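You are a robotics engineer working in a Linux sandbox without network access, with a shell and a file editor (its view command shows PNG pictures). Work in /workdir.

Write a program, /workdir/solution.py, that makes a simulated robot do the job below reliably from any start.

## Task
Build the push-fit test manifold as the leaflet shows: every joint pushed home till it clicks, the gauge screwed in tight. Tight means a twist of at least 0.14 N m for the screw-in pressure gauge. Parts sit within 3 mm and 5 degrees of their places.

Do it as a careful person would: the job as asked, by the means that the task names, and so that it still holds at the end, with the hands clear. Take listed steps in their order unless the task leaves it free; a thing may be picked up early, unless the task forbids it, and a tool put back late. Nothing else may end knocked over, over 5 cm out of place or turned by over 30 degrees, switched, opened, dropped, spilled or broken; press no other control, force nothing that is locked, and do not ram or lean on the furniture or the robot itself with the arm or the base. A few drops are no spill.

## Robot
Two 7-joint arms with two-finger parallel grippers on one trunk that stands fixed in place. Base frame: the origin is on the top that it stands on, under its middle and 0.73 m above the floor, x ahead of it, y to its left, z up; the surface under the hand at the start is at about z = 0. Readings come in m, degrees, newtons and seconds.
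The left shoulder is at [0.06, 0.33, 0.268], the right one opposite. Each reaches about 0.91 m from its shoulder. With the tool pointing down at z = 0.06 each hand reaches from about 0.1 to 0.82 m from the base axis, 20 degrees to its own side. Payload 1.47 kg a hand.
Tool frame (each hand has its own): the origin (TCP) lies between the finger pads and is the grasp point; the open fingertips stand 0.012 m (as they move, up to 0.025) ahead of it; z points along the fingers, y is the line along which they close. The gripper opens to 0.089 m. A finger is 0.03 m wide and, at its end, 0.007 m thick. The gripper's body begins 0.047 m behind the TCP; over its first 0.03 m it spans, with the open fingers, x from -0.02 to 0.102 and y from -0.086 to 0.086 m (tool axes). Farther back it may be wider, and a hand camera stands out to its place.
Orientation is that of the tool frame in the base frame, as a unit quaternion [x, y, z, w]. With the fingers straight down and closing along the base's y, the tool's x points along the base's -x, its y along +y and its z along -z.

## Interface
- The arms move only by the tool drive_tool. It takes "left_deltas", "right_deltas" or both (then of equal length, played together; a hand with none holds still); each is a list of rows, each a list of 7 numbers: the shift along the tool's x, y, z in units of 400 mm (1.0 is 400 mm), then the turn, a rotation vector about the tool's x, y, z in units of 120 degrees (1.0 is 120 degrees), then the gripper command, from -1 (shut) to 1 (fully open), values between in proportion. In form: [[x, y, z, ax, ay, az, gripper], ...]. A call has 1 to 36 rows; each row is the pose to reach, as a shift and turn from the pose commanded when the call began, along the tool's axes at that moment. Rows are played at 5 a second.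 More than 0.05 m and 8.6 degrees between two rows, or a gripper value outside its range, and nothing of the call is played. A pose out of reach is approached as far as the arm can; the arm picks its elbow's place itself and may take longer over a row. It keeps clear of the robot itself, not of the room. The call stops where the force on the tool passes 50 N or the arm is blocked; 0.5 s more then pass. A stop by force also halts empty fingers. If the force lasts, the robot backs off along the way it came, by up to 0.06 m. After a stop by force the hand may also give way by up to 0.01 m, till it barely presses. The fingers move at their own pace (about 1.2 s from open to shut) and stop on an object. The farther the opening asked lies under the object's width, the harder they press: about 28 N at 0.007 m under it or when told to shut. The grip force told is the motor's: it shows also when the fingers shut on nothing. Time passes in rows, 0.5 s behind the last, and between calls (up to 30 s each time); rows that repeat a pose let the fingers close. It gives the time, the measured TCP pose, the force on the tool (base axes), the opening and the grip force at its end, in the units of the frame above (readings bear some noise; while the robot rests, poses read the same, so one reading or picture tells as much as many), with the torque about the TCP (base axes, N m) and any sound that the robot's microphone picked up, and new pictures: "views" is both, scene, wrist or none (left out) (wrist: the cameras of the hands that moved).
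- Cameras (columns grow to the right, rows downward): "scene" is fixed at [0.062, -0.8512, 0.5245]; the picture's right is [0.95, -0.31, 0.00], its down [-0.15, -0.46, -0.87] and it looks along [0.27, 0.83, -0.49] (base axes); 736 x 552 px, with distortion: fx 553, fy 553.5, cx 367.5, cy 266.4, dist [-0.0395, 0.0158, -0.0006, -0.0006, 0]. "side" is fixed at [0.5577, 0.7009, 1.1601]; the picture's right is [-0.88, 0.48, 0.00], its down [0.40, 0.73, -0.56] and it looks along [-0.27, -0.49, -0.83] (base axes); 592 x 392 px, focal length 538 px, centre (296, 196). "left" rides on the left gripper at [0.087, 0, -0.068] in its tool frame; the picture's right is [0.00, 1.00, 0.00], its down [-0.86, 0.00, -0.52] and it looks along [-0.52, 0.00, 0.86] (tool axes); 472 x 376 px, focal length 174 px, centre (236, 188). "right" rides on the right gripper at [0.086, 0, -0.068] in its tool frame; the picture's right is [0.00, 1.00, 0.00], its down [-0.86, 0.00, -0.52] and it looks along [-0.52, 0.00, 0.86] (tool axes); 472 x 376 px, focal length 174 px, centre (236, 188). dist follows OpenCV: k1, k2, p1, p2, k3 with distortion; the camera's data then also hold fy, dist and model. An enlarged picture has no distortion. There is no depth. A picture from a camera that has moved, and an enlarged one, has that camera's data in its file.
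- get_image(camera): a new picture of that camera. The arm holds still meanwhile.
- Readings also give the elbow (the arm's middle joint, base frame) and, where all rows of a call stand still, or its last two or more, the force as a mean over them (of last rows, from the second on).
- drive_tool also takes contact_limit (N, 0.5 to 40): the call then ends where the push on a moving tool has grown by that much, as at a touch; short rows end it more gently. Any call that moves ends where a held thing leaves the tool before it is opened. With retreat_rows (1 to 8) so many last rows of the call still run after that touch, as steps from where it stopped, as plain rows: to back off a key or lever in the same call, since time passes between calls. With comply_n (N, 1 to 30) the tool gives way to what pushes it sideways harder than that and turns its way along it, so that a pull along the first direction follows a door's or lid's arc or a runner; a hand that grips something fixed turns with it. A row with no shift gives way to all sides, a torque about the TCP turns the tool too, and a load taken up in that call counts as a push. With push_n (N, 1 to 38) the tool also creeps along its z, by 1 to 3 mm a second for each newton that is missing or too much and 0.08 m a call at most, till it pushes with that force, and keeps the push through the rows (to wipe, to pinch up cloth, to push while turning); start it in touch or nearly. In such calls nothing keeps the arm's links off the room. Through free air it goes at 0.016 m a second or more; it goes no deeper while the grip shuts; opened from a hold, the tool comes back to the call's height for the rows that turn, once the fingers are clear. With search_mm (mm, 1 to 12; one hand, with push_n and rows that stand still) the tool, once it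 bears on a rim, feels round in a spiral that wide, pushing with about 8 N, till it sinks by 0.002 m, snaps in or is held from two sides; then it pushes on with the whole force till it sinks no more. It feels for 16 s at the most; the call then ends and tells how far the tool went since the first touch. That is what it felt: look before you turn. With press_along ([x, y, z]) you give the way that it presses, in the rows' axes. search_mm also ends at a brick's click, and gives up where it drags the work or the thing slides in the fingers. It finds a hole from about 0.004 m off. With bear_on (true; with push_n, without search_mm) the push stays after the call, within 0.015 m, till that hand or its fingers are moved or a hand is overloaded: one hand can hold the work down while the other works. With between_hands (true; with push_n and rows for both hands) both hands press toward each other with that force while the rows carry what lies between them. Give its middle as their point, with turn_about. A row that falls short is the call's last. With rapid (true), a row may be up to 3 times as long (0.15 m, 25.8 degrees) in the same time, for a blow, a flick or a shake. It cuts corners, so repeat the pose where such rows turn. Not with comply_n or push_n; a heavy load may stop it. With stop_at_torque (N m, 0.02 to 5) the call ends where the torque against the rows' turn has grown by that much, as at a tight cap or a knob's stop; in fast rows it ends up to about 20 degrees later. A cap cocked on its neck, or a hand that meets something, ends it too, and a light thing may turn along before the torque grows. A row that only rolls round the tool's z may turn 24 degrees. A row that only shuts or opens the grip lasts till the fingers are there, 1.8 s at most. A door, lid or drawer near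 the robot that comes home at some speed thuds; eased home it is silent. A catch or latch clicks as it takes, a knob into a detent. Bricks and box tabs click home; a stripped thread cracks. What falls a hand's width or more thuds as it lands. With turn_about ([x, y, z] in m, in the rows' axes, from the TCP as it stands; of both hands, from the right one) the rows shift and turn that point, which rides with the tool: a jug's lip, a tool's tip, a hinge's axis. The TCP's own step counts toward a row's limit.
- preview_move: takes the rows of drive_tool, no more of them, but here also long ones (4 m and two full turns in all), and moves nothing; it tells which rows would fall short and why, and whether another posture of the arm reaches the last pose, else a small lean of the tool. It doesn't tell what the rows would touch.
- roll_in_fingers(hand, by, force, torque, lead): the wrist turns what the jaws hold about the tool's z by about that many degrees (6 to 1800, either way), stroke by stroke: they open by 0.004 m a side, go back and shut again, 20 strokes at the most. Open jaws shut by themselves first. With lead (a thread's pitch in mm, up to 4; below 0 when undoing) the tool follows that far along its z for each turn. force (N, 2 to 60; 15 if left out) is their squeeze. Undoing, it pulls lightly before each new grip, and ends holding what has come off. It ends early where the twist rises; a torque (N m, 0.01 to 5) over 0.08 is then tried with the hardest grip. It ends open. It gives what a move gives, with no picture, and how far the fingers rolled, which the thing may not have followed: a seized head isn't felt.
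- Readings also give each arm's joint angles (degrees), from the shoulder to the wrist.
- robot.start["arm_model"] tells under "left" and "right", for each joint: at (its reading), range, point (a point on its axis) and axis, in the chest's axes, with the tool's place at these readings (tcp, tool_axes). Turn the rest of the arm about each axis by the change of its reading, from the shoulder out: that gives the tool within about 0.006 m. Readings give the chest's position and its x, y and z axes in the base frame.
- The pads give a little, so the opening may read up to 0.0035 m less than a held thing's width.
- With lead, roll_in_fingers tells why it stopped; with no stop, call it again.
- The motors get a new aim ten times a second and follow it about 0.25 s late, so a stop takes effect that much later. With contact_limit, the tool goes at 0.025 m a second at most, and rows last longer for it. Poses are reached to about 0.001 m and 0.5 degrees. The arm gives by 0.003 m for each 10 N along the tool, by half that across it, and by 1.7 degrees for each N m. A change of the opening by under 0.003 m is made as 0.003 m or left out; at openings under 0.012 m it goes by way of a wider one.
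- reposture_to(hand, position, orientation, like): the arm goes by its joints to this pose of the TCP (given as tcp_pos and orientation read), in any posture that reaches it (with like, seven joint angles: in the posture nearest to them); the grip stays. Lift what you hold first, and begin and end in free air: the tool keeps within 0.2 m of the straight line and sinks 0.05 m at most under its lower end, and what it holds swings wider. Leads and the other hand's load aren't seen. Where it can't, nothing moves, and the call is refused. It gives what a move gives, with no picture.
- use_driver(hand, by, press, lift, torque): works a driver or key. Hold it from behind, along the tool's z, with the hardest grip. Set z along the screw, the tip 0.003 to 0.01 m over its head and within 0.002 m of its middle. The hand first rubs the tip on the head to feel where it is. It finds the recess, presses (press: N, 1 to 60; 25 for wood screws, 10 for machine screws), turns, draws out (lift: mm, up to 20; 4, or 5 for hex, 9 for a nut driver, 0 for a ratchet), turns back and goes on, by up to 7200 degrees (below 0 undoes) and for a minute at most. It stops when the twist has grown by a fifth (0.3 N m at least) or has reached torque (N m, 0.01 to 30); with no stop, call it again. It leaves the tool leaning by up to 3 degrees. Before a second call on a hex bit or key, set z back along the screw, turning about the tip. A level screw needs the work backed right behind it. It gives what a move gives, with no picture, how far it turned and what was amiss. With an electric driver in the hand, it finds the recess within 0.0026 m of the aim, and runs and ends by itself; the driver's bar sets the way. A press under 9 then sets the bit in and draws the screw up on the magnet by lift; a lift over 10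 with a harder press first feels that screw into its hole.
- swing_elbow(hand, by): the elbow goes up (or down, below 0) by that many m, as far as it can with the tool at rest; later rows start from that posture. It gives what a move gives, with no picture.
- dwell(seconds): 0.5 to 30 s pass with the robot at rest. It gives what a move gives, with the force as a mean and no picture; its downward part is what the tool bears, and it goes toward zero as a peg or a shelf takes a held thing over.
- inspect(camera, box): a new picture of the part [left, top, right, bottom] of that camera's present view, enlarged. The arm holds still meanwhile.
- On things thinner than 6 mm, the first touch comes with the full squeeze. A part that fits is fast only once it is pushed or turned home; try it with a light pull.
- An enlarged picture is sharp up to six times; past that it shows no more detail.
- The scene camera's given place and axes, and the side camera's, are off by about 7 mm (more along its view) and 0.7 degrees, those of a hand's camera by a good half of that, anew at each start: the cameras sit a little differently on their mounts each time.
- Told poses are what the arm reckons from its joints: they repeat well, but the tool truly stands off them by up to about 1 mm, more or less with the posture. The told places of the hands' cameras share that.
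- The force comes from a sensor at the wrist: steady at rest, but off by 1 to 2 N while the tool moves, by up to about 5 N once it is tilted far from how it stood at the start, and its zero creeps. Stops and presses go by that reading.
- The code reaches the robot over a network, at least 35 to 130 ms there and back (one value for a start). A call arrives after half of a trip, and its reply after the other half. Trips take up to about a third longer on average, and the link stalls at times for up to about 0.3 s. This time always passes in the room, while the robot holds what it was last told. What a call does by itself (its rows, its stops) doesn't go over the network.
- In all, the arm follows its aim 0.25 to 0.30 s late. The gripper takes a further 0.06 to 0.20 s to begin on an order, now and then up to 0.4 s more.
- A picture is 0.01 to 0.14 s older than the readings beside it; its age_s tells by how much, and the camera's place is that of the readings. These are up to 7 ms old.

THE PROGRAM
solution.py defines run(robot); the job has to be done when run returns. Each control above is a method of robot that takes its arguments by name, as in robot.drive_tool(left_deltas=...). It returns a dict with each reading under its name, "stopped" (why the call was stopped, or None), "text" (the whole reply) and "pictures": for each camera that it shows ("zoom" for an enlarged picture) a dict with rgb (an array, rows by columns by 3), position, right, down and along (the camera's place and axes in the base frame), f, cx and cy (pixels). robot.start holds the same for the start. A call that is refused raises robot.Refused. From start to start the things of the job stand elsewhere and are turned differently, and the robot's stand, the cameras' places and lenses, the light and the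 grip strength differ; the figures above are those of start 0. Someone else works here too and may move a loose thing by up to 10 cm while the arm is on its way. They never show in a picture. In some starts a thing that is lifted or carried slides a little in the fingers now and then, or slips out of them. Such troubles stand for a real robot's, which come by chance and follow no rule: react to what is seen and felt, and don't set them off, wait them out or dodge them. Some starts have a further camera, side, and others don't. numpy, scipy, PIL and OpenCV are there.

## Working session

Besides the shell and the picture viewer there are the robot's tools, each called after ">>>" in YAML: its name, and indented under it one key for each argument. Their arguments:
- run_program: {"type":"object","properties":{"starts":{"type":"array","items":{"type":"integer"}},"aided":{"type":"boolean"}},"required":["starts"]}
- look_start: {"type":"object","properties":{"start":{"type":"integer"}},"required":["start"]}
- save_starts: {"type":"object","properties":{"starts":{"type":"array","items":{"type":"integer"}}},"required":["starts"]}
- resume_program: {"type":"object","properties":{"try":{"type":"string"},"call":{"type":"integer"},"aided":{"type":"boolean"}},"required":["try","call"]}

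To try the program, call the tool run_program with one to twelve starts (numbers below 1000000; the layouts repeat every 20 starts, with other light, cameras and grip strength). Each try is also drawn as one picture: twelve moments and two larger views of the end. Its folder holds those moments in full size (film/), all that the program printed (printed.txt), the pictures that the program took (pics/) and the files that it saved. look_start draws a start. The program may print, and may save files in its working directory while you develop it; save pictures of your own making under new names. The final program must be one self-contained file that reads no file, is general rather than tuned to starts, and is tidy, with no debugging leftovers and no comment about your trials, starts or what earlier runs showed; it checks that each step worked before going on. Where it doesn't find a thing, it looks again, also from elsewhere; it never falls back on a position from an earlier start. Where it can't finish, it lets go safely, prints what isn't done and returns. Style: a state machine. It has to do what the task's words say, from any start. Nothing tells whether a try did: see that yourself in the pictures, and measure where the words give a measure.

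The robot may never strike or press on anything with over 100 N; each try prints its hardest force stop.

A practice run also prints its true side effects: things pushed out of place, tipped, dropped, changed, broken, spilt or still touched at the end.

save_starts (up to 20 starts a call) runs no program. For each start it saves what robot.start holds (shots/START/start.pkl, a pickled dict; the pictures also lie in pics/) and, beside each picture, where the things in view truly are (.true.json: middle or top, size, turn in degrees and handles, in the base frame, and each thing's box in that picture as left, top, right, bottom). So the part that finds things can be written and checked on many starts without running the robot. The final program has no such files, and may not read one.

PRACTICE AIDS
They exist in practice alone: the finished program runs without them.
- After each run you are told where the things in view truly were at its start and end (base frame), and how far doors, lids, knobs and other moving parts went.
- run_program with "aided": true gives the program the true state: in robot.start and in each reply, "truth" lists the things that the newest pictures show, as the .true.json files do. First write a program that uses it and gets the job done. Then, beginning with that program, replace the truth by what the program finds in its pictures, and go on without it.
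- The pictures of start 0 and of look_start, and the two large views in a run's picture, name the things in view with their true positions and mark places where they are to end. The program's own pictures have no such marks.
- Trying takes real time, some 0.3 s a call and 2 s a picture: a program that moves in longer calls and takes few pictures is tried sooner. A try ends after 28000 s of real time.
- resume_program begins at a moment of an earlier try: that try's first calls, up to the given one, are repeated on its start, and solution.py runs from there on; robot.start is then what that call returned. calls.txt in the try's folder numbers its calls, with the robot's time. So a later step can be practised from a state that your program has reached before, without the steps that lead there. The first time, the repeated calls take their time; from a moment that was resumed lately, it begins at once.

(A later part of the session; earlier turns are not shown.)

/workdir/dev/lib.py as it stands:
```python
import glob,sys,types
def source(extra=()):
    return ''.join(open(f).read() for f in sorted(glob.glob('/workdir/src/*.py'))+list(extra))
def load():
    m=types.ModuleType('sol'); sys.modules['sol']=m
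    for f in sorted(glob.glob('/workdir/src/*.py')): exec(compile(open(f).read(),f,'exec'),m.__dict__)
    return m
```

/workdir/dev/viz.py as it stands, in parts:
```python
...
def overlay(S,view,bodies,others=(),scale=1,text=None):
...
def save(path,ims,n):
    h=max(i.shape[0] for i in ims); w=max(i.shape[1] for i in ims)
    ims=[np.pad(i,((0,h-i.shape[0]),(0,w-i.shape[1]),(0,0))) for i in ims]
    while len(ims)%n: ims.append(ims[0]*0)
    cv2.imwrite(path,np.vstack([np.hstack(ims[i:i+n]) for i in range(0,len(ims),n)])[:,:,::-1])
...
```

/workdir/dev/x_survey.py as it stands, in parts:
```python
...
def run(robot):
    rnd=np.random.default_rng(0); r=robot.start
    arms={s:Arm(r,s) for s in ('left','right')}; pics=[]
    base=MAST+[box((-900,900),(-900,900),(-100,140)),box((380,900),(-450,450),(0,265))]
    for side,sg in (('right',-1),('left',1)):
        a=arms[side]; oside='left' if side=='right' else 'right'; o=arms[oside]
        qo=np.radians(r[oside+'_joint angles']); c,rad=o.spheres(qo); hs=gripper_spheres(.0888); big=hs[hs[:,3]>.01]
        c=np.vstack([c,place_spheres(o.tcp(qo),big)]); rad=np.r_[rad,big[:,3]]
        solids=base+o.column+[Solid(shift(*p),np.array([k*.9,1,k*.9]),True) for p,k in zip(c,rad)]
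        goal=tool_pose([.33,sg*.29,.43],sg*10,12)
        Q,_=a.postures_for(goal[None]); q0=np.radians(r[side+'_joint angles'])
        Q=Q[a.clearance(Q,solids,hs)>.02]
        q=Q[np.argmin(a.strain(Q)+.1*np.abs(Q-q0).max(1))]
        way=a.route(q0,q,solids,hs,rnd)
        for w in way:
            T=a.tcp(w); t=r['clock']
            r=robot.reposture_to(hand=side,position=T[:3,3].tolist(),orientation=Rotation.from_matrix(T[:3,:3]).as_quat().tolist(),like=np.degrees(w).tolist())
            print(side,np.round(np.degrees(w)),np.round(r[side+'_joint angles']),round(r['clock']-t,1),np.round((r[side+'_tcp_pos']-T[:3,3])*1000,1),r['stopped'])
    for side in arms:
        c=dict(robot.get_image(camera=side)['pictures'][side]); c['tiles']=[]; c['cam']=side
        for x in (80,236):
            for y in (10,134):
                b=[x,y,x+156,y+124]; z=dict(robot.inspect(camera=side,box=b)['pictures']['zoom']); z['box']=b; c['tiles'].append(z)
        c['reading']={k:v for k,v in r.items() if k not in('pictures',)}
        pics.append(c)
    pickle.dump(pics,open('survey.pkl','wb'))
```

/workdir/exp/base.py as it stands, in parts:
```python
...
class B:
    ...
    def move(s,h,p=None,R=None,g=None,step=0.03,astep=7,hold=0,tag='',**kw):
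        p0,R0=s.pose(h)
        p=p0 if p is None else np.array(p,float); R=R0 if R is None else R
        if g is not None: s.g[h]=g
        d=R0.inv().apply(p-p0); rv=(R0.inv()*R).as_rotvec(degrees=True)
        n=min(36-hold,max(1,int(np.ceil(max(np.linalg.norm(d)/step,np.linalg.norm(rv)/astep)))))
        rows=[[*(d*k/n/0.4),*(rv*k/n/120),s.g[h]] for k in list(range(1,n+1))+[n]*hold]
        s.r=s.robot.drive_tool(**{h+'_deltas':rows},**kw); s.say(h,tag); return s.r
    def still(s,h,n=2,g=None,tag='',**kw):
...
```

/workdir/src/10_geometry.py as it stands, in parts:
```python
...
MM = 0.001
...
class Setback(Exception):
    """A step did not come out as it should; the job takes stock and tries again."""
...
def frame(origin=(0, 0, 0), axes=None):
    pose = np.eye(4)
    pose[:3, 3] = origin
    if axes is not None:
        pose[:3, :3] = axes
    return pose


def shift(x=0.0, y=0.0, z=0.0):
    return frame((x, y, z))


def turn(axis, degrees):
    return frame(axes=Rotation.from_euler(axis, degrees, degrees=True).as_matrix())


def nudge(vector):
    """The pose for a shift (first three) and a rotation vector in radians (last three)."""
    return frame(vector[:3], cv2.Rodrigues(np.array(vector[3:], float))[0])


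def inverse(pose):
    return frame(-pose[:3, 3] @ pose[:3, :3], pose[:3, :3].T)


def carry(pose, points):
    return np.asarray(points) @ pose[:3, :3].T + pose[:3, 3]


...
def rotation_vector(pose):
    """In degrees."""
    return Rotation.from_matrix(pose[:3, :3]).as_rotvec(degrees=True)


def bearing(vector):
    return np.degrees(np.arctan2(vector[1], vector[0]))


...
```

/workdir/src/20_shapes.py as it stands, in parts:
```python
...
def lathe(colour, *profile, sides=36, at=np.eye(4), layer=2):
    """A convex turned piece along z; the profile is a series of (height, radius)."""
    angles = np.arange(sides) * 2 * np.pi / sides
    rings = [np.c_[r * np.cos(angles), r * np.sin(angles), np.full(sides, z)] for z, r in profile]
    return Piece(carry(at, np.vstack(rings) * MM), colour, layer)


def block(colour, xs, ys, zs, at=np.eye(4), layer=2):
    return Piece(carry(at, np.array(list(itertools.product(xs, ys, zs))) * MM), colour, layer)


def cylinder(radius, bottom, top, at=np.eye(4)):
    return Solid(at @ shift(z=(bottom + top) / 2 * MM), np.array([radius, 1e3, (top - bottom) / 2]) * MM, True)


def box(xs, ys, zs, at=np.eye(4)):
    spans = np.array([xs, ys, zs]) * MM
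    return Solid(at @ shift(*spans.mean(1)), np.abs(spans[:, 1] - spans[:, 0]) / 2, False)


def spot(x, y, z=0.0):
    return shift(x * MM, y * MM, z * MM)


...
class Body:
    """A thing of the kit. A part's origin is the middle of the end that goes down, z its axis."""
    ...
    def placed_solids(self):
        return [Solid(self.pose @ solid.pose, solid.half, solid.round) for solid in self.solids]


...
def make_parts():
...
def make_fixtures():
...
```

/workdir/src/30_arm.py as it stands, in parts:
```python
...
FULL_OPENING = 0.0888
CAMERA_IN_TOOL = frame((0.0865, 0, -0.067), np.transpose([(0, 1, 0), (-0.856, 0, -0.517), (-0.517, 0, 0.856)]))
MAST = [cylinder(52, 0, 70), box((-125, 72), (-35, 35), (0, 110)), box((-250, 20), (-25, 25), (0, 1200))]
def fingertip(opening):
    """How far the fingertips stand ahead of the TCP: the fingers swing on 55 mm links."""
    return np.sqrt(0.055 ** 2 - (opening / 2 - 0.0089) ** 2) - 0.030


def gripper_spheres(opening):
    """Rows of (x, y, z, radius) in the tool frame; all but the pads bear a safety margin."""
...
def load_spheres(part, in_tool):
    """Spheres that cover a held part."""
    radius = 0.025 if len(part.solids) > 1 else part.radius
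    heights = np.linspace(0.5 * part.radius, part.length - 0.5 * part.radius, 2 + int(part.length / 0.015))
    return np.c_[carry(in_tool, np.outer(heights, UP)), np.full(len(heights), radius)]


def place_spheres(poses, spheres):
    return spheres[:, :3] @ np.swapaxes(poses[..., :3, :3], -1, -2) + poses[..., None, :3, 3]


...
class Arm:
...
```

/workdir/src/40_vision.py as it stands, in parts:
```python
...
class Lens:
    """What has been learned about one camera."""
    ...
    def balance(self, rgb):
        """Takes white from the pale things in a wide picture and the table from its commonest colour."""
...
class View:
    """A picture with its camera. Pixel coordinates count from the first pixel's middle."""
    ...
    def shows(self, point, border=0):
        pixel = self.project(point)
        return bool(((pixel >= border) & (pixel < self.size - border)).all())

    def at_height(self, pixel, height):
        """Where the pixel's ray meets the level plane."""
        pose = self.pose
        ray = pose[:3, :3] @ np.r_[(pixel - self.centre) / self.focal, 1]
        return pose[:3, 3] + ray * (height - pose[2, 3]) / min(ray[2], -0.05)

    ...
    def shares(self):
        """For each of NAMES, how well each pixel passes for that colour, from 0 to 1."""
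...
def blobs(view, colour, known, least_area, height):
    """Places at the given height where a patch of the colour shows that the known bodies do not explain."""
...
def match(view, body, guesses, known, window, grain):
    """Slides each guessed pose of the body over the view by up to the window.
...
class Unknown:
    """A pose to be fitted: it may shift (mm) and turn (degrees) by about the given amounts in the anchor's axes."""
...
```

View /workdir/view/a.png

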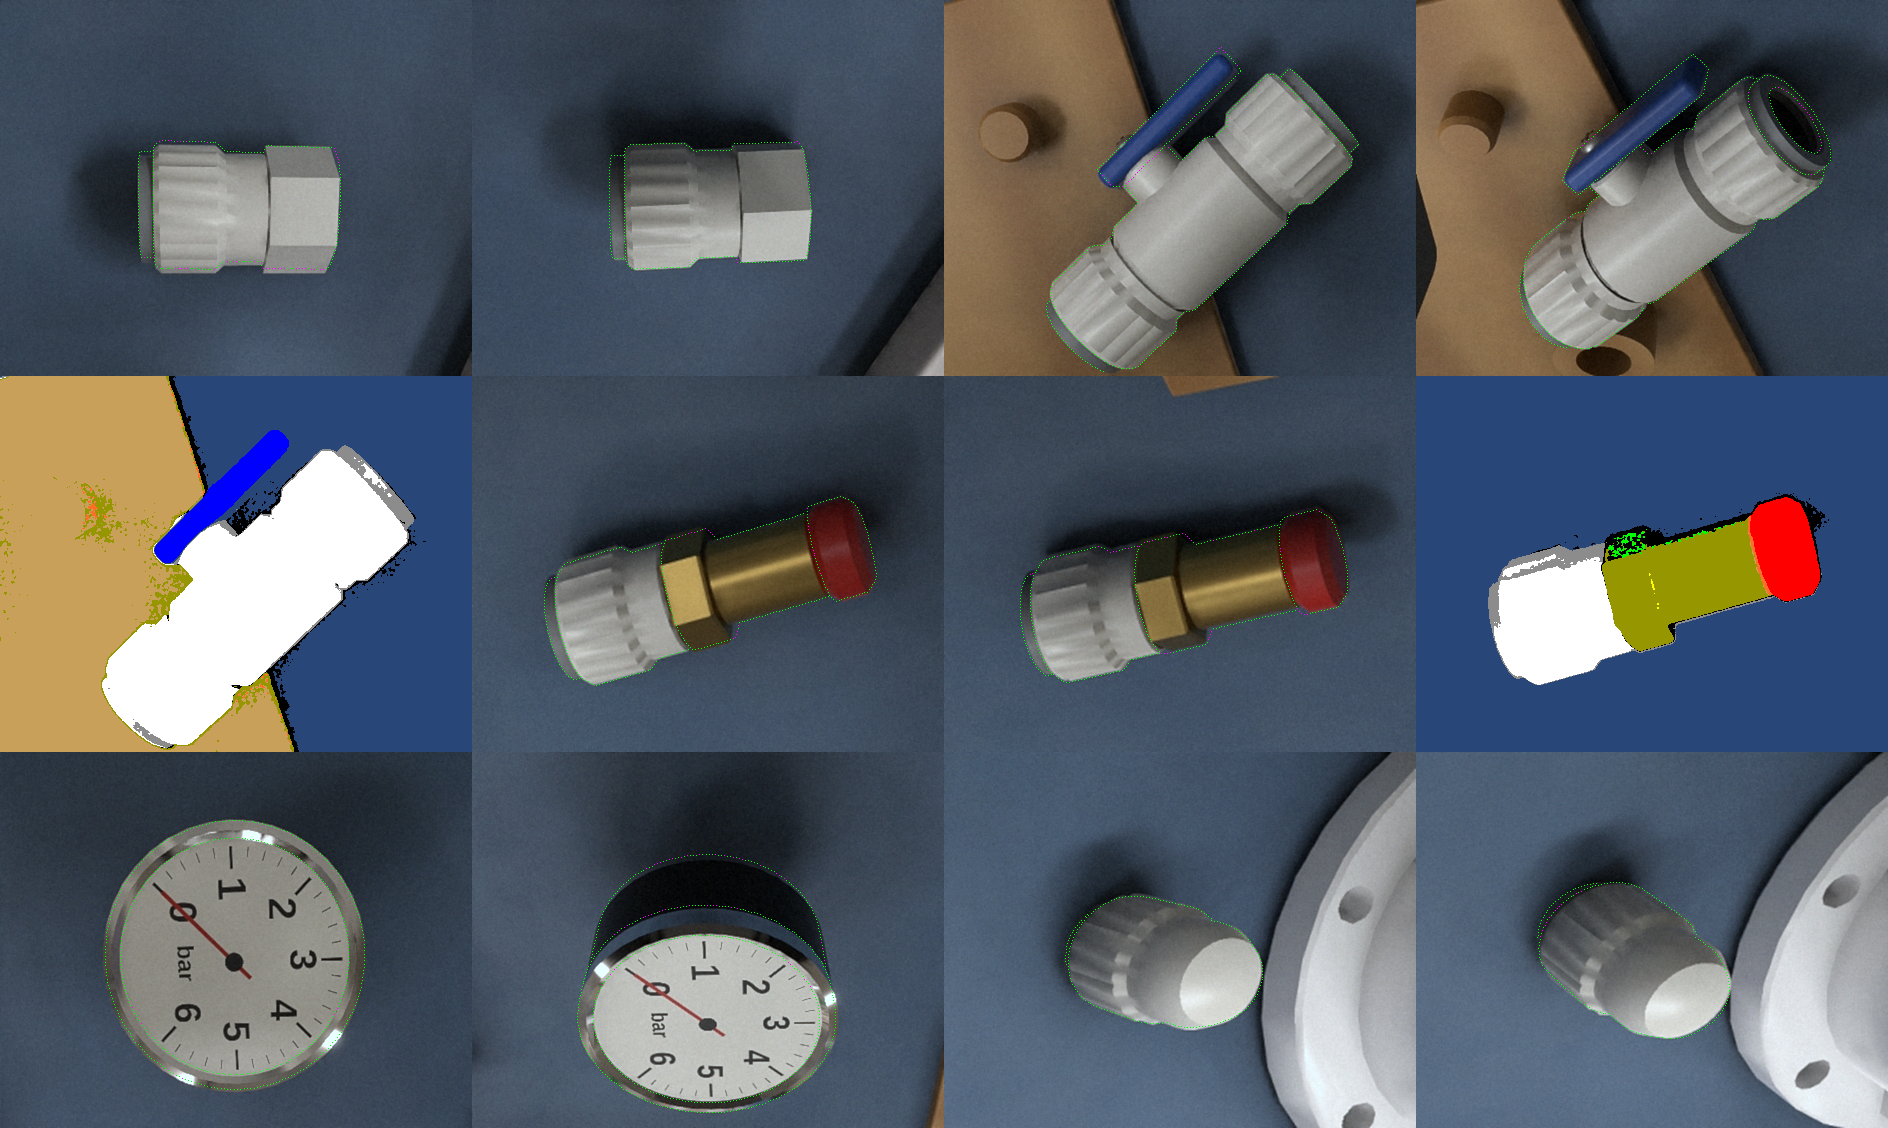

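```bash
cd /workdir && cat > src/50_bench.py <<'EOF'


# ---------------------------------------------------------------------------
# The bench: where everything is believed to be, and finding it in pictures
# ---------------------------------------------------------------------------

RACK_HOLES = ((-40, -30), (-40, 30), (40, -30), (40, 30))
RACK_FLOOR = 5 * MM
SEARCH_ORDER = ('red pipe', 'green pipe', 'blue pipe', 'gauge', 'shut-off valve', 'relief valve', 'yellow pipe',
                'gauge fitting', 'stop end')
LIKELY = 0.2        # the least match score that counts as a sighting


def is_pipe(part):
    return part.name.endswith('pipe')


def cue_colour(part):
    return part.name.split()[0] if is_pipe(part) else 'white'


class Bench:
    def __init__(self):
        self.parts, self.fixtures = make_parts(), make_fixtures()
        self.extent = np.array([[-0.1, -0.6], [0.65, 0.6]])     # the table's corners, till it has been seen
        self.surveyed = False

    def known(self, *without):
        bodies = list(self.fixtures.values()) + list(self.parts.values())
        return [body for body in bodies if body.pose is not None and body not in without]

    def solids(self, *without):
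        (_, right), (back, left) = self.extent / MM
        wide, tall = (-2000, 2000), (-100, 2000)
        room = [box(wide, wide, (-100, 0)), box((back, 2000), wide, tall), box((-2000, -330), wide, tall),
                box(wide, (left + 50, 2000), tall), box(wide, (-2000, right - 50), tall)]
        if not self.surveyed:
            room = [box(wide, wide, (-100, 140)), box((380, 2000), (-450, 450), (0, 265)), box((650, 2000), wide, tall)]
        return room + MAST + [solid for body in self.known(*without) for solid in body.placed_solids()]

    def on_table(self, place, border=0.0):
        return bool(((place[:2] > self.extent[0] + border) & (place[:2] < self.extent[1] - border)).all())

    def over(self, name, place, border=0.0):
        """Whether the place lies over the fixture's base, widened by the border."""
        fixture = self.fixtures[name]
        if fixture.pose is None:
            return False
        base = fixture.placed_solids()[0]
        return bool((np.abs(carry(inverse(base.pose), place))[:2] < base.half[:2] + border).all())

    def floor(self, place):
        """The height of what a thing at this place rests on."""
        for name in ('board', 'rack', 'manifold'):
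            if self.over(name, place):
                base = self.fixtures[name].solids[0]
                return base.pose[2, 3] + base.half[2]
        return 0.0

    def find_table(self, views):
        places = []
        for view in views:
            coarse = (view.shares()[0][::6, ::6] > 0.8).astype(np.uint8)
            coarse &= view.tone[::6, ::6, 1] - view.tone[::6, ::6, 0] > 0.6 * (view.lens.table[1] - view.lens.table[0])
            _, labels, stats, _ = cv2.connectedComponentsWithStats(cv2.erode(coarse, np.ones((3, 3), np.uint8)))
            large = 1 + np.flatnonzero(stats[1:, cv2.CC_STAT_AREA] > 0.03 * coarse.sum())
            places += [view.at_height(6.0 * pixel[::-1], 0)[:2] for pixel in np.argwhere(np.isin(labels, large))[::5]]
        self.extent = np.percentile(places, (0.05, 99.95), axis=0) + [[-0.015], [0.015]]

    def find_fixture(self, name, views):
        """Searches the views for the fixture and fits it. Says whether it was found."""
        body, sightings = self.fixtures[name], []
        known = self.known(body)
        for view in views:
            if name == 'leaflet':
                places = [(x, y, 0) for x in (0.38, 0.5, 0.62) for y in (-0.24, -0.12, 0, 0.12, 0.24)]
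                headings, window, grain = range(-24, 25, 6), 0.07, 0.005
            else:
                cue, area, height = ('red', 6e-5, 0.05) if name == 'manifold' else ('wood', 3e-3, 0.01)
                places = [place for place in blobs(view, cue, known, area, height) if self.on_table(place)][:5]
                headings, window, grain = range(0, 180 if name == 'rack' else 360, 5), 0.045, 0.004
            for x, y, _ in places:
                guesses = [shift(x, y) @ turn('z', heading) for heading in headings]
                sightings.append(match(view, body, guesses, known, window, grain)[0] + (view,))
        if not sightings:
            return False
        score, pose, view = max(sightings, key=lambda sighting: sighting[0])
        guesses = [pose @ turn('z', half + heading) for heading in range(-4, 5)
                   for half in ((0, 180) if name == 'board' else (0,))]
        score, pose = match(view, body, guesses, known, 0.015, 0.002)[0]
        if score < LIKELY:
            return False
        body.pose = pose
        fit([(view, body)], [Unknown(body, 'pose', (8, 8, 0), (0, 0, 3), pose)], known, (5, 2.5, 1.2))
        return True

    def stances(self, part, place, fallen):
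        """The ways the part may rest with its middle at the place; one that has fallen may rest any way."""
        floor, back = self.floor(place), shift(z=-part.length / 2)
        levered = part.name == 'shut-off valve'
        standing = shift(place[0], place[1], floor + part.length / 2)
        lying = shift(place[0], place[1], floor + part.radius)
        stands = part.name in ('gauge', 'stop end')
        poses = []
        if stands or fallen:
            poses += [standing @ turn('z', heading) @ turn('x', flip) @ back for flip in ((0, 180) if fallen else (0,))
                      for heading in (range(0, 360, 20) if levered else (0,))]
        if fallen or not stands:
            poses += [lying @ turn('z', heading) @ turn('y', 90) @ turn('z', roll) @ back
                      for heading in range(0, 180 if part.name == 'yellow pipe' else 360, 10)
                      for roll in ((-90, 90, 180) if levered and fallen else (-90, 90) if levered else (0,))]
        return poses

    def sightings(self, part, view, fallen, near=None, within=np.inf):
        """(score, pose, view) for each place in the view that may show the part."""
        known, rack, found = self.known(part), self.fixtures['rack'], []
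        if is_pipe(part) and rack.pose is not None:
            for hole in RACK_HOLES:
                pose = shift(*carry(rack.pose @ spot(*hole), [0, 0, RACK_FLOOR]))
                if view.shows(pose[:3, 3]) and (near is None or np.linalg.norm((pose[:3, 3] - near)[:2]) < within):
                    found.append(match(view, part, [pose], known, 0.005, 0.0007)[0] + (view,))
            if not fallen and part.name != 'yellow pipe':
                return found
        places = blobs(view, cue_colour(part), known, 4e-5 if is_pipe(part) else 1.5e-4, 0.02)
        places = [place for place in places if self.on_table(place)
                  and (near is None or np.linalg.norm((place - near)[:2]) < within)]
        for place in places[:8]:
            window = 0.012 + (0.02 if part.length < 0.08 else 0.04)
            found.append(match(view, part, self.stances(part, place, fallen), known, window, 0.0012)[0] + (view,))
        return found

    def find_part(self, part, views, fallen=False, **where):
        """Searches the views for the loose part and fits it. Says whether it was found."""
        found = [sighting for view in views for sighting in self.sightings(part, view, fallen, **where)]
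        score, pose, view = max(found, key=lambda sighting: sighting[0], default=(-1, None, None))
        if score < LIKELY:
            return False
        part.pose = pose
        self.settle(part, view)
        return True

    def settle(self, part, view):
        """Fits a resting part to the view. Gives the share of its outline that the picture bears out."""
        middle, axis = part.middle(), part.pose[:3, 2]
        uneven = any(self.over(name, middle, part.length / 2) for name in ('board', 'rack', 'manifold'))
        if abs(axis[2]) > 0.7:
            unknown = Unknown(part, 'pose', (4, 4, 0.3), (0.7, 0.7, 15), shift(*middle))
        else:
            unknown = Unknown(part, 'pose', (4, 4, 3 if uneven else 0.8), (20, 6 if uneven else 4, 8),
                              shift(*middle) @ turn('z', bearing(axis)))
        return fit([(view, part)], [unknown], self.known(), (2, 1, 0.5, 0.3))[0]
EOF
cat > src/60_hand.py <<'EOF'


# ---------------------------------------------------------------------------
# The hands: commands, readings and pictures
# ---------------------------------------------------------------------------

class Link:
    """Passes calls to the robot and keeps the newest readings."""

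    def __init__(self, robot):
        self.robot, self.reading, self.clicks = robot, dict(robot.start), 0

    def call(self, control, **arguments):
        try:
            reply = getattr(self.robot, control)(**arguments)
        except self.robot.Refused as refusal:
            raise Setback(f'{control} was refused: {refusal}') from refusal
        self.reading.update(reply)
        heard = [line for line in reply['text'].splitlines() if line.startswith('heard')]
        self.clicks += any('snap' in line or 'click' in line for line in heard)
        return reply


def as_hidden(solid):
    """A solid as a piece of no known colour."""
    x, y, z = solid.half / MM + 4
    if solid.round:
        return lathe('hidden', (-z, x), (z, x), sides=14, at=solid.pose)
    return block('hidden', (-x, x), (-y, y), (-z, z), at=solid.pose)


def gripper_bodies(pose, opening):
    """The fingers and the housing as the hand's own camera sees them."""
    half, tip = opening / 2 / MM, fingertip(opening) / MM
    fingers = []
    for side in (-1, 1):
        fingers += [block('black', (-15, 15), side * np.array([half, half + 7]), (tip - 39, tip)),
                    block('black', (-9, 9), side * np.array([half + 1, half + 14]), (tip - 50, tip - 9)),
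                    block('hidden', (-16, 16), side * np.array([half + 2, 90]), (-70, tip - 35))]
    housing = [block('hidden', (-25, 25), (-54, 54), (-64, -42))]
    return [Body('fingers', fingers, [], pose=pose, front=1), Body('housing', housing, [], pose=pose, front=3)]


class Hand:
    def __init__(self, link, side):
        self.link, self.side, self.other = link, side, None
        self.arm, self.lens = Arm(link.reading, side), Lens()
        picture = link.reading['pictures'][side]
        self.focal, self.centre = picture['f'], np.array([picture['cx'], picture['cy']])
        self.picture_size = np.array(picture['rgb'].shape[1::-1])
        self.aim = self.pose                # the pose last commanded
        self.opening = FULL_OPENING         # the opening last commanded
        self.load = self.in_tool = None     # the held part and its pose in the tool frame

    def read(self, name):
        return np.array(self.link.reading[f'{self.side}_{name}'])

    @property
    def pose(self):
        return frame(self.read('tcp_pos'), Rotation.from_quat(self.read('orientation')).as_matrix())

    @property
    def posture(self):
        return np.radians(self.read('joint angles'))

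    @property
    def width(self):
        return float(self.read('width'))

    def spheres(self):
        gripper = gripper_spheres(self.width)
        return gripper if self.load is None else np.vstack([gripper, load_spheres(self.load, self.in_tool)])

    def solids(self):
        """This arm as an obstacle for the other."""
        centres, radii = self.arm.spheres(self.posture)
        bulky = gripper_spheres(self.width)
        bulky = np.vstack([bulky[bulky[:, 3] > 0.02], [(0, 0, -0.02, 0.045), (0, 0.05, -0.035, 0.04), (0, -0.05, -0.035, 0.04)]])
        centres, radii = np.vstack([centres, place_spheres(self.pose, bulky)]), np.r_[radii, bulky[:, 3]]
        return self.arm.column + [cylinder(0.9 * radius, -0.8 * radius, 0.8 * radius, shift(*centre))
                                  for centre, radius in zip(centres, radii / MM)]

    def update(self):
        if self.load is not None:
            self.load.pose = self.pose @ self.in_tool

    def play(self, poses, **options):
        """Plays the poses as rows. Says whether they were played to the end."""
        back, grip = inverse(self.aim), float(np.clip(2 * self.opening / FULL_OPENING - 1, -1, 1))
        rows = [[*((back @ pose)[:3, 3] / 0.4).tolist(), *(rotation_vector(back @ pose) / 120).tolist(), grip]
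                for pose in poses]
        reply = self.link.call('drive_tool', **{f'{self.side}_deltas': rows}, **options)
        whole = not reply['stopped'] and 'out of reach' not in reply['text']
        self.aim = poses[-1] if whole and 'push_n' not in options else self.pose
        self.update()
        return whole

    def move(self, goal, stride=0.04, rest=0, **options):
        """Goes straight to the goal, by the stride each row, and rests there for so many rows."""
        start = self.aim
        way, twist = goal[:3, 3] - start[:3, 3], np.radians(rotation_vector(inverse(start) @ goal))
        count = max(1, int(np.ceil(max(np.linalg.norm(way) / stride, np.degrees(np.linalg.norm(twist)) / 8))))
        poses = [shift(*way * share) @ start @ nudge(np.r_[0, 0, 0, twist * share])
                 for share in np.r_[np.arange(1, count + 1) / count, np.ones(rest)]]
        batch = max(1, min(36, int(170 / max(np.degrees(np.linalg.norm(twist)) / count, 1))))
        return all(self.play(poses[first:first + batch], **options) for first in range(0, len(poses), batch))

    def reposture(self, posture, pose):
        reply = self.link.call('reposture_to', hand=self.side, position=pose[:3, 3].tolist(),
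                               orientation=Rotation.from_matrix(pose[:3, :3]).as_quat().tolist(),
                               like=np.degrees(posture).tolist())
        self.aim = self.pose if reply['stopped'] else pose
        self.update()
        if reply['stopped']:
            raise Setback(f'the {self.side} arm was stopped on its way: {reply["stopped"]}')

    def set_opening(self, opening):
        if abs(opening - self.opening) > 0.001:
            self.opening = opening
            self.play([self.aim])

    def take(self, part, in_tool):
        self.load, self.in_tool, part.front = part, in_tool, 2
        self.update()

    def forget_load(self):
        if self.load is not None:
            self.load.front = 0
        self.load = self.in_tool = None

    def scenery(self):
        robot = Body('robot', [as_hidden(solid) for solid in MAST + self.arm.column + self.other.solids()], [],
                     pose=np.eye(4))
        return [robot] + gripper_bodies(self.pose, self.width)

    def zoom(self, box):
        return self.link.call('inspect', camera=self.side, box=[int(edge) for edge in box])['pictures']['zoom']

    def look(self, points, border):
        """An enlarged picture that takes in the points and a border (m) round them."""
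        local = carry(inverse(self.pose @ CAMERA_IN_TOOL @ self.lens.correction), np.atleast_2d(points))
        depths = np.maximum(local[:, 2:], 0.02)
        pixels, spare = self.centre + self.focal * local[:, :2] / depths, self.focal * border / depths
        low, high = (pixels - spare).min(0), (pixels + spare).max(0)
        size = self.picture_size * np.clip(((high - low) / self.picture_size).max(), 1 / 6, 1)
        corner = np.clip((low + high - size) / 2, 0, self.picture_size - size)
        return View.of(self.zoom(np.r_[corner, corner + size]), self.lens, self.scenery())

    def overview(self, scale=3):
        """The whole picture, with its upper middle pieced together from enlarged ones."""
        picture = self.link.call('get_image', camera=self.side)['pictures'][self.side]
        self.lens.balance(picture['rgb'])
        whole = cv2.resize(picture['rgb'], None, fx=scale, fy=scale, interpolation=cv2.INTER_CUBIC).astype(np.float32)
        tile = self.picture_size // scale
        for column, row in itertools.product((-1, 0), (0, 1)):
            corner = np.array([self.picture_size[0] // 2 + column * tile[0], row * tile[1]])
            sharp = self.zoom(np.r_[corner, corner + tile])
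            ratio = scale * picture['f'] / sharp['f']
            offset = (scale * np.array([picture['cx'], picture['cy']]) - 0.5
                      - ratio * (np.array([sharp['cx'], sharp['cy']]) - 0.5))
            patch = cv2.warpAffine(sharp['rgb'].astype(np.float32), np.c_[ratio * np.eye(2), offset], whole.shape[1::-1],
                                   borderMode=cv2.BORDER_REPLICATE)
            area = np.s_[scale * corner[1]:scale * (corner[1] + tile[1]), scale * corner[0]:scale * (corner[0] + tile[0])]
            whole[area] = patch[area] * np.median(whole[area] / np.maximum(patch[area], 1))
        enlarged = {key: scale * picture[key] for key in ('f', 'cx', 'cy')}
        return View.of({**picture, **enlarged, 'rgb': whole}, self.lens, self.scenery())
EOF
cat > dev/t_v2.py <<'EOF'
import sys,pickle,time,json,glob; sys.path.insert(0,'/workdir/dev')
import lib,viz; S=lib.load(); globals().update(S.__dict__)
np.set_printoptions(precision=4,suppress=True,linewidth=200)
TN={'red pipe':'red-taped copper pipe','blue pipe':'blue-taped copper pipe','green pipe':'green-taped copper pipe','yellow pipe':'yellow-taped copper pipe','gauge fitting':'push-fit gauge fitting','gauge':'screw-in pressure gauge','relief valve':'push-fit relief valve','shut-off valve':'push-fit shut-off valve','stop end':'push-fit stop end','leaflet':'leaflet'}
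def truth(n):
    t={}
    for f in glob.glob(f'/workdir/shots/{n%20}/pics/*.true.json'):
        for o in json.load(open(f))['things']: t[o['name']]=o
    return t
class Fake:
    Refused=KeyError
    def __init__(s,n):
        s.P={c['cam']:c for c in pickle.load(open(f'runs/009_start{n}/survey.pkl','rb'))}
        s.start=pickle.load(open(f'shots/{n%20}/start.pkl','rb')); s.start.update(s.P['left']['reading'])
    def get_image(s,camera): return dict(text='',pictures={camera:s.P[camera]})
    def inspect(s,camera,box): return dict(text='',pictures={'zoom':min(s.P[camera]['tiles'],key=lambda z:np.abs(np.subtract(z['box'],box)).sum())})
if __name__=='__main__':
  ims=[]
  for n in map(int,sys.argv[1:]):
    link=Link(Fake(n)); L,R=Hand(link,'left'),Hand(link,'right'); L.other,R.other=R,L
    t=time.time(); views=[R.overview(),L.overview()]; b=Bench(); b.find_table(views); print(n,b.extent.ravel(),time.time()-t)
    m0=S.match; log=[]
    def m(*a): r=m0(*a); log.append(round(r[0][0],2)); return r
    S.match=m; T=truth(n)
    for name in b.fixtures:
        t=time.time(); log.clear(); ok=b.find_fixture(name,views); p=b.fixtures[name].pose
        print('  ',name,ok,p[:3,3] if ok else None,round(bearing(p[:3,0]),1) if ok else None,sorted(log)[::-1][:6],round(time.time()-t,1))
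    for name in SEARCH_ORDER:
        t=time.time(); log.clear(); p=b.parts[name]; ok=b.find_part(p,views)
        print('  ',name,ok,np.round((p.middle()-T[TN[name]]['centre'])*1000,1) if ok else None,sorted(log)[::-1][:6],round(time.time()-t,1))
    S.match=m0
    ims+=[viz.overlay(S,v,b.known(),b.known())[:760,230:1190] for v in views]
  viz.save('view/a.png',ims,2)
EOF
python dev/t_v2.py 20 31
```

```text
(no output)
```

View /workdir/view/a.png

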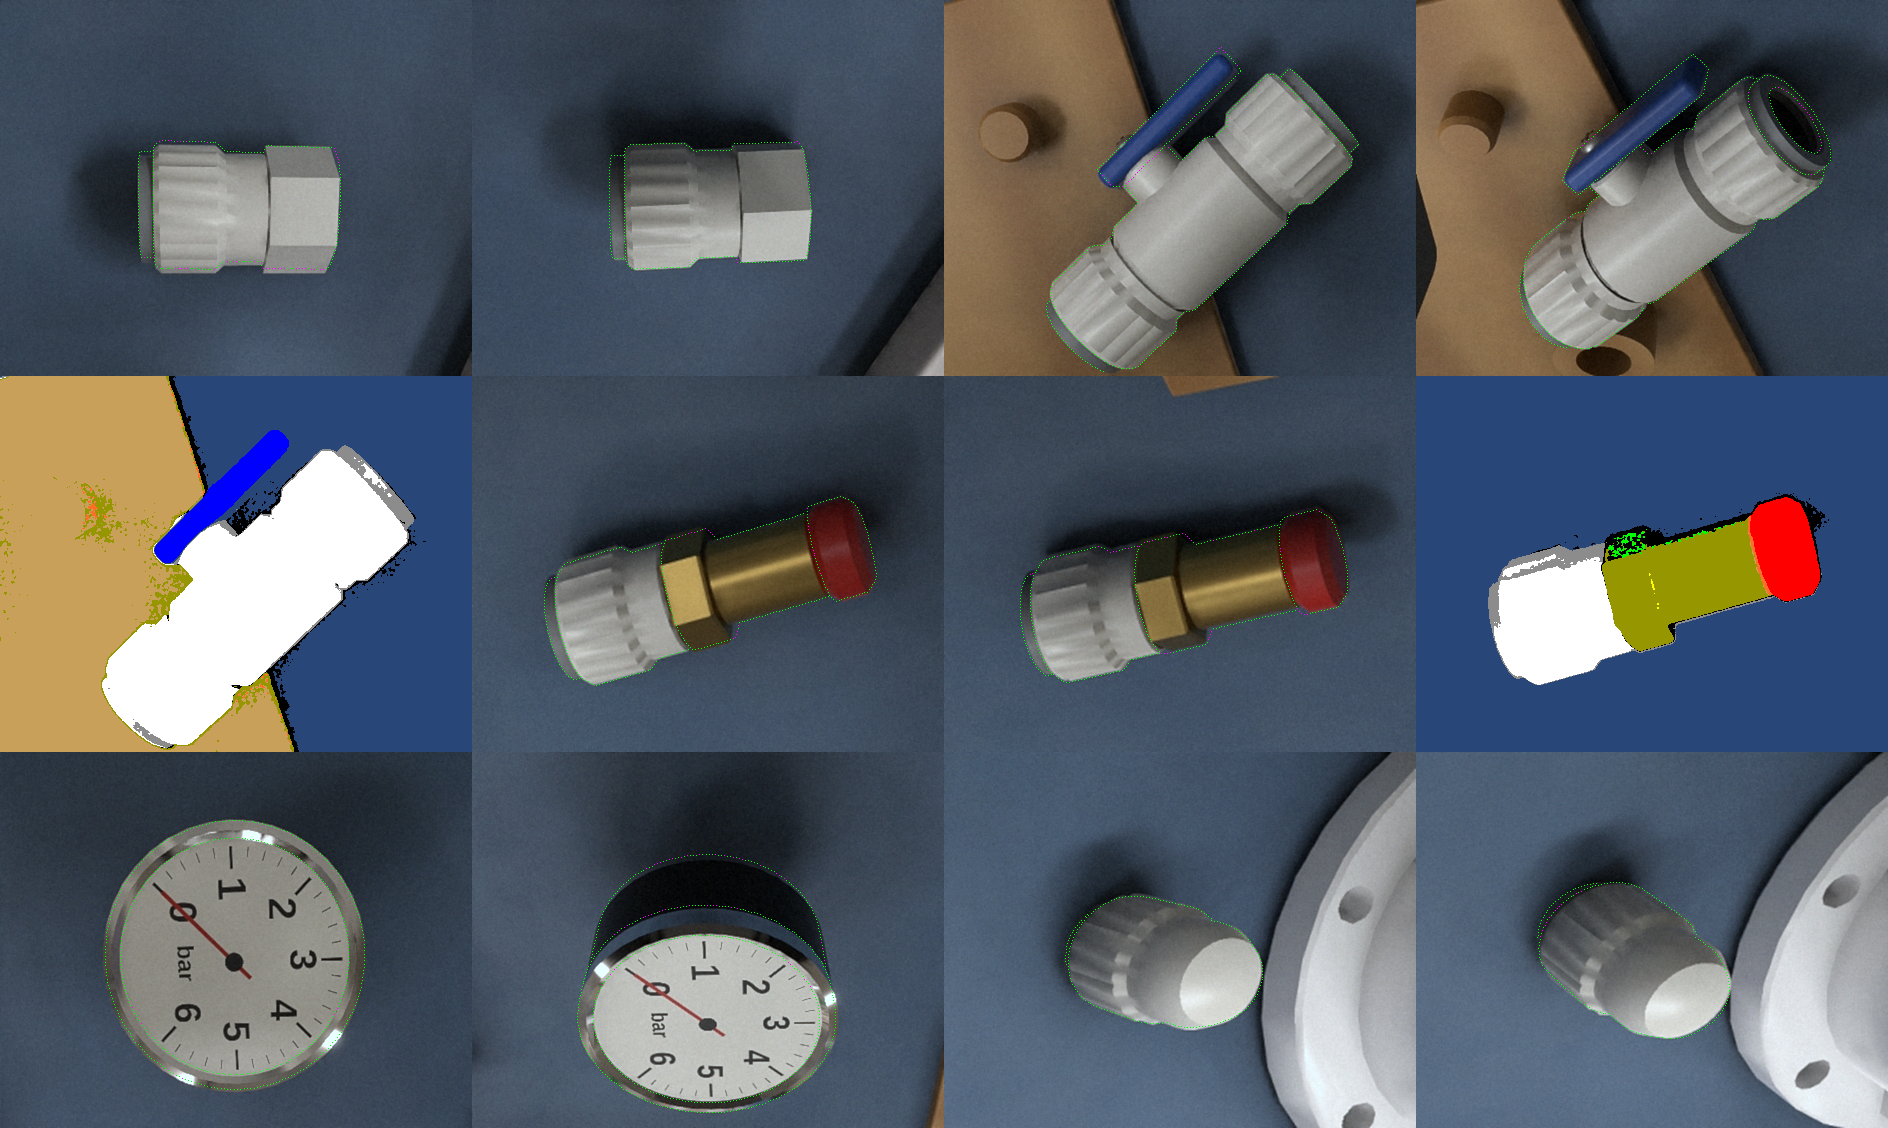

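```bash
cd /workdir && sed -i "s/globals().update(S.__dict__)/globals().update({k:v for k,v in S.__dict__.items() if k[:2]!='__'})/" dev/t_v2.py && python dev/t_v2.py 20 31
```

```text
20 [-0.0945 -0.6058  0.7071  0.7057] 3.796748161315918
   manifold True [ 0.2673  0.049  -0.    ] -0.2 [0.27, 0.11, 0.05, -0.02, -0.03, -0.67] 6.8
   board True [ 0.3115 -0.2761 -0.    ] -0.2 [0.52, 0.44, 0.26, -0.05, -0.32] 1.7
   rack True [0.3083 0.3528 0.    ] 0.4 [0.36, 0.31, 0.12] 0.7
   leaflet True [ 0.4639  0.1529 -0.    ] 6.6 [0.79, 0.76, 0.73, 0.7, 0.68, 0.66] 2.1
   red pipe False None [-0.04, -0.07, -0.1, -0.45, -0.46, -0.72] 0.3
   green pipe False None [-0.05, -0.08, -0.09, -0.36, -0.37, -0.72] 0.2
   blue pipe False None [-0.06, -0.07, -0.12, -0.25, -0.55, -0.72] 0.2
   gauge True [ 7.7 -8.5 -0.5] [0.46, 0.42, 0.0, -0.0, -0.01, -0.06] 1.0
   shut-off valve True [ 5.1 -5.4 -1. ] [0.53, 0.22, 0.06, 0.0, -0.0, -0.12] 12.3
   relief valve False None [0.17, 0.11, 0.0, 0.0, -0.0, -0.09] 5.7
   yellow pipe True [ 5.6 -3.8 -0.3] [0.41, 0.4, -0.09, -0.15, -0.21, -0.22] 1.2
   gauge fitting True [ 5.3 -6.7  0.7] [0.61, 0.38, 0.13, 0.11, 0.08, 0.03] 2.1
   stop end True [ 108.1 -207.7   -0.5] [0.63, 0.5, 0.32, 0.28, 0.22, 0.11] 1.0
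31 [-0.0893 -0.6509  0.6527  0.651 ] 3.0751659870147705
   manifold True [ 0.2252  0.0022 -0.    ] 0.3 [0.24, 0.08, 0.06, -0.07, -0.09, -0.1] 6.3
   board True [ 0.2647 -0.326  -0.    ] 0.4 [0.38, 0.3, 0.19, 0.03, -0.27] 1.6
   rack True [0.2635 0.3043 0.    ] 0.3 [0.43, 0.36, 0.26] 0.7
   leaflet True [ 0.3787  0.0678 -0.    ] -0.9 [0.83, 0.71, 0.65, 0.56, 0.55, 0.45] 1.8
   red pipe False None [0.02, -0.04, -0.14, -0.14, -0.3, -0.39] 0.4
   green pipe False None [0.04, -0.04, -0.05, -0.18, -0.22, -0.31] 0.3
   blue pipe False None [0.02, -0.13, -0.17, -0.17, -0.33, -0.36] 0.2
   gauge True [10.   1.4 -0.5] [0.45, 0.43, 0.0, -0.05, -0.06, -0.1] 1.0
   shut-off valve True [ 6.8 -3.7  2.2] [0.44, 0.14, 0.0, 0.0, -0.05, -0.07] 11.8
   relief valve True [ 8.7 -4.6  1.2] [0.21, 0.0, 0.0, -0.02, -0.15, -0.35] 5.3
   yellow pipe True [ 7.5 -0.3 -0.8] [0.51, 0.05, 0.0, -0.08, -0.16, -0.27] 1.0
   gauge fitting True [2.4 1.7 2.3] [0.27, 0.19, 0.05, 0.01, 0.0, 0.0] 1.8
   stop end True [ 5.5 -4.4 -0.6] [0.46, 0.4, 0.1, 0.09, 0.08, 0.08] 0.9
```

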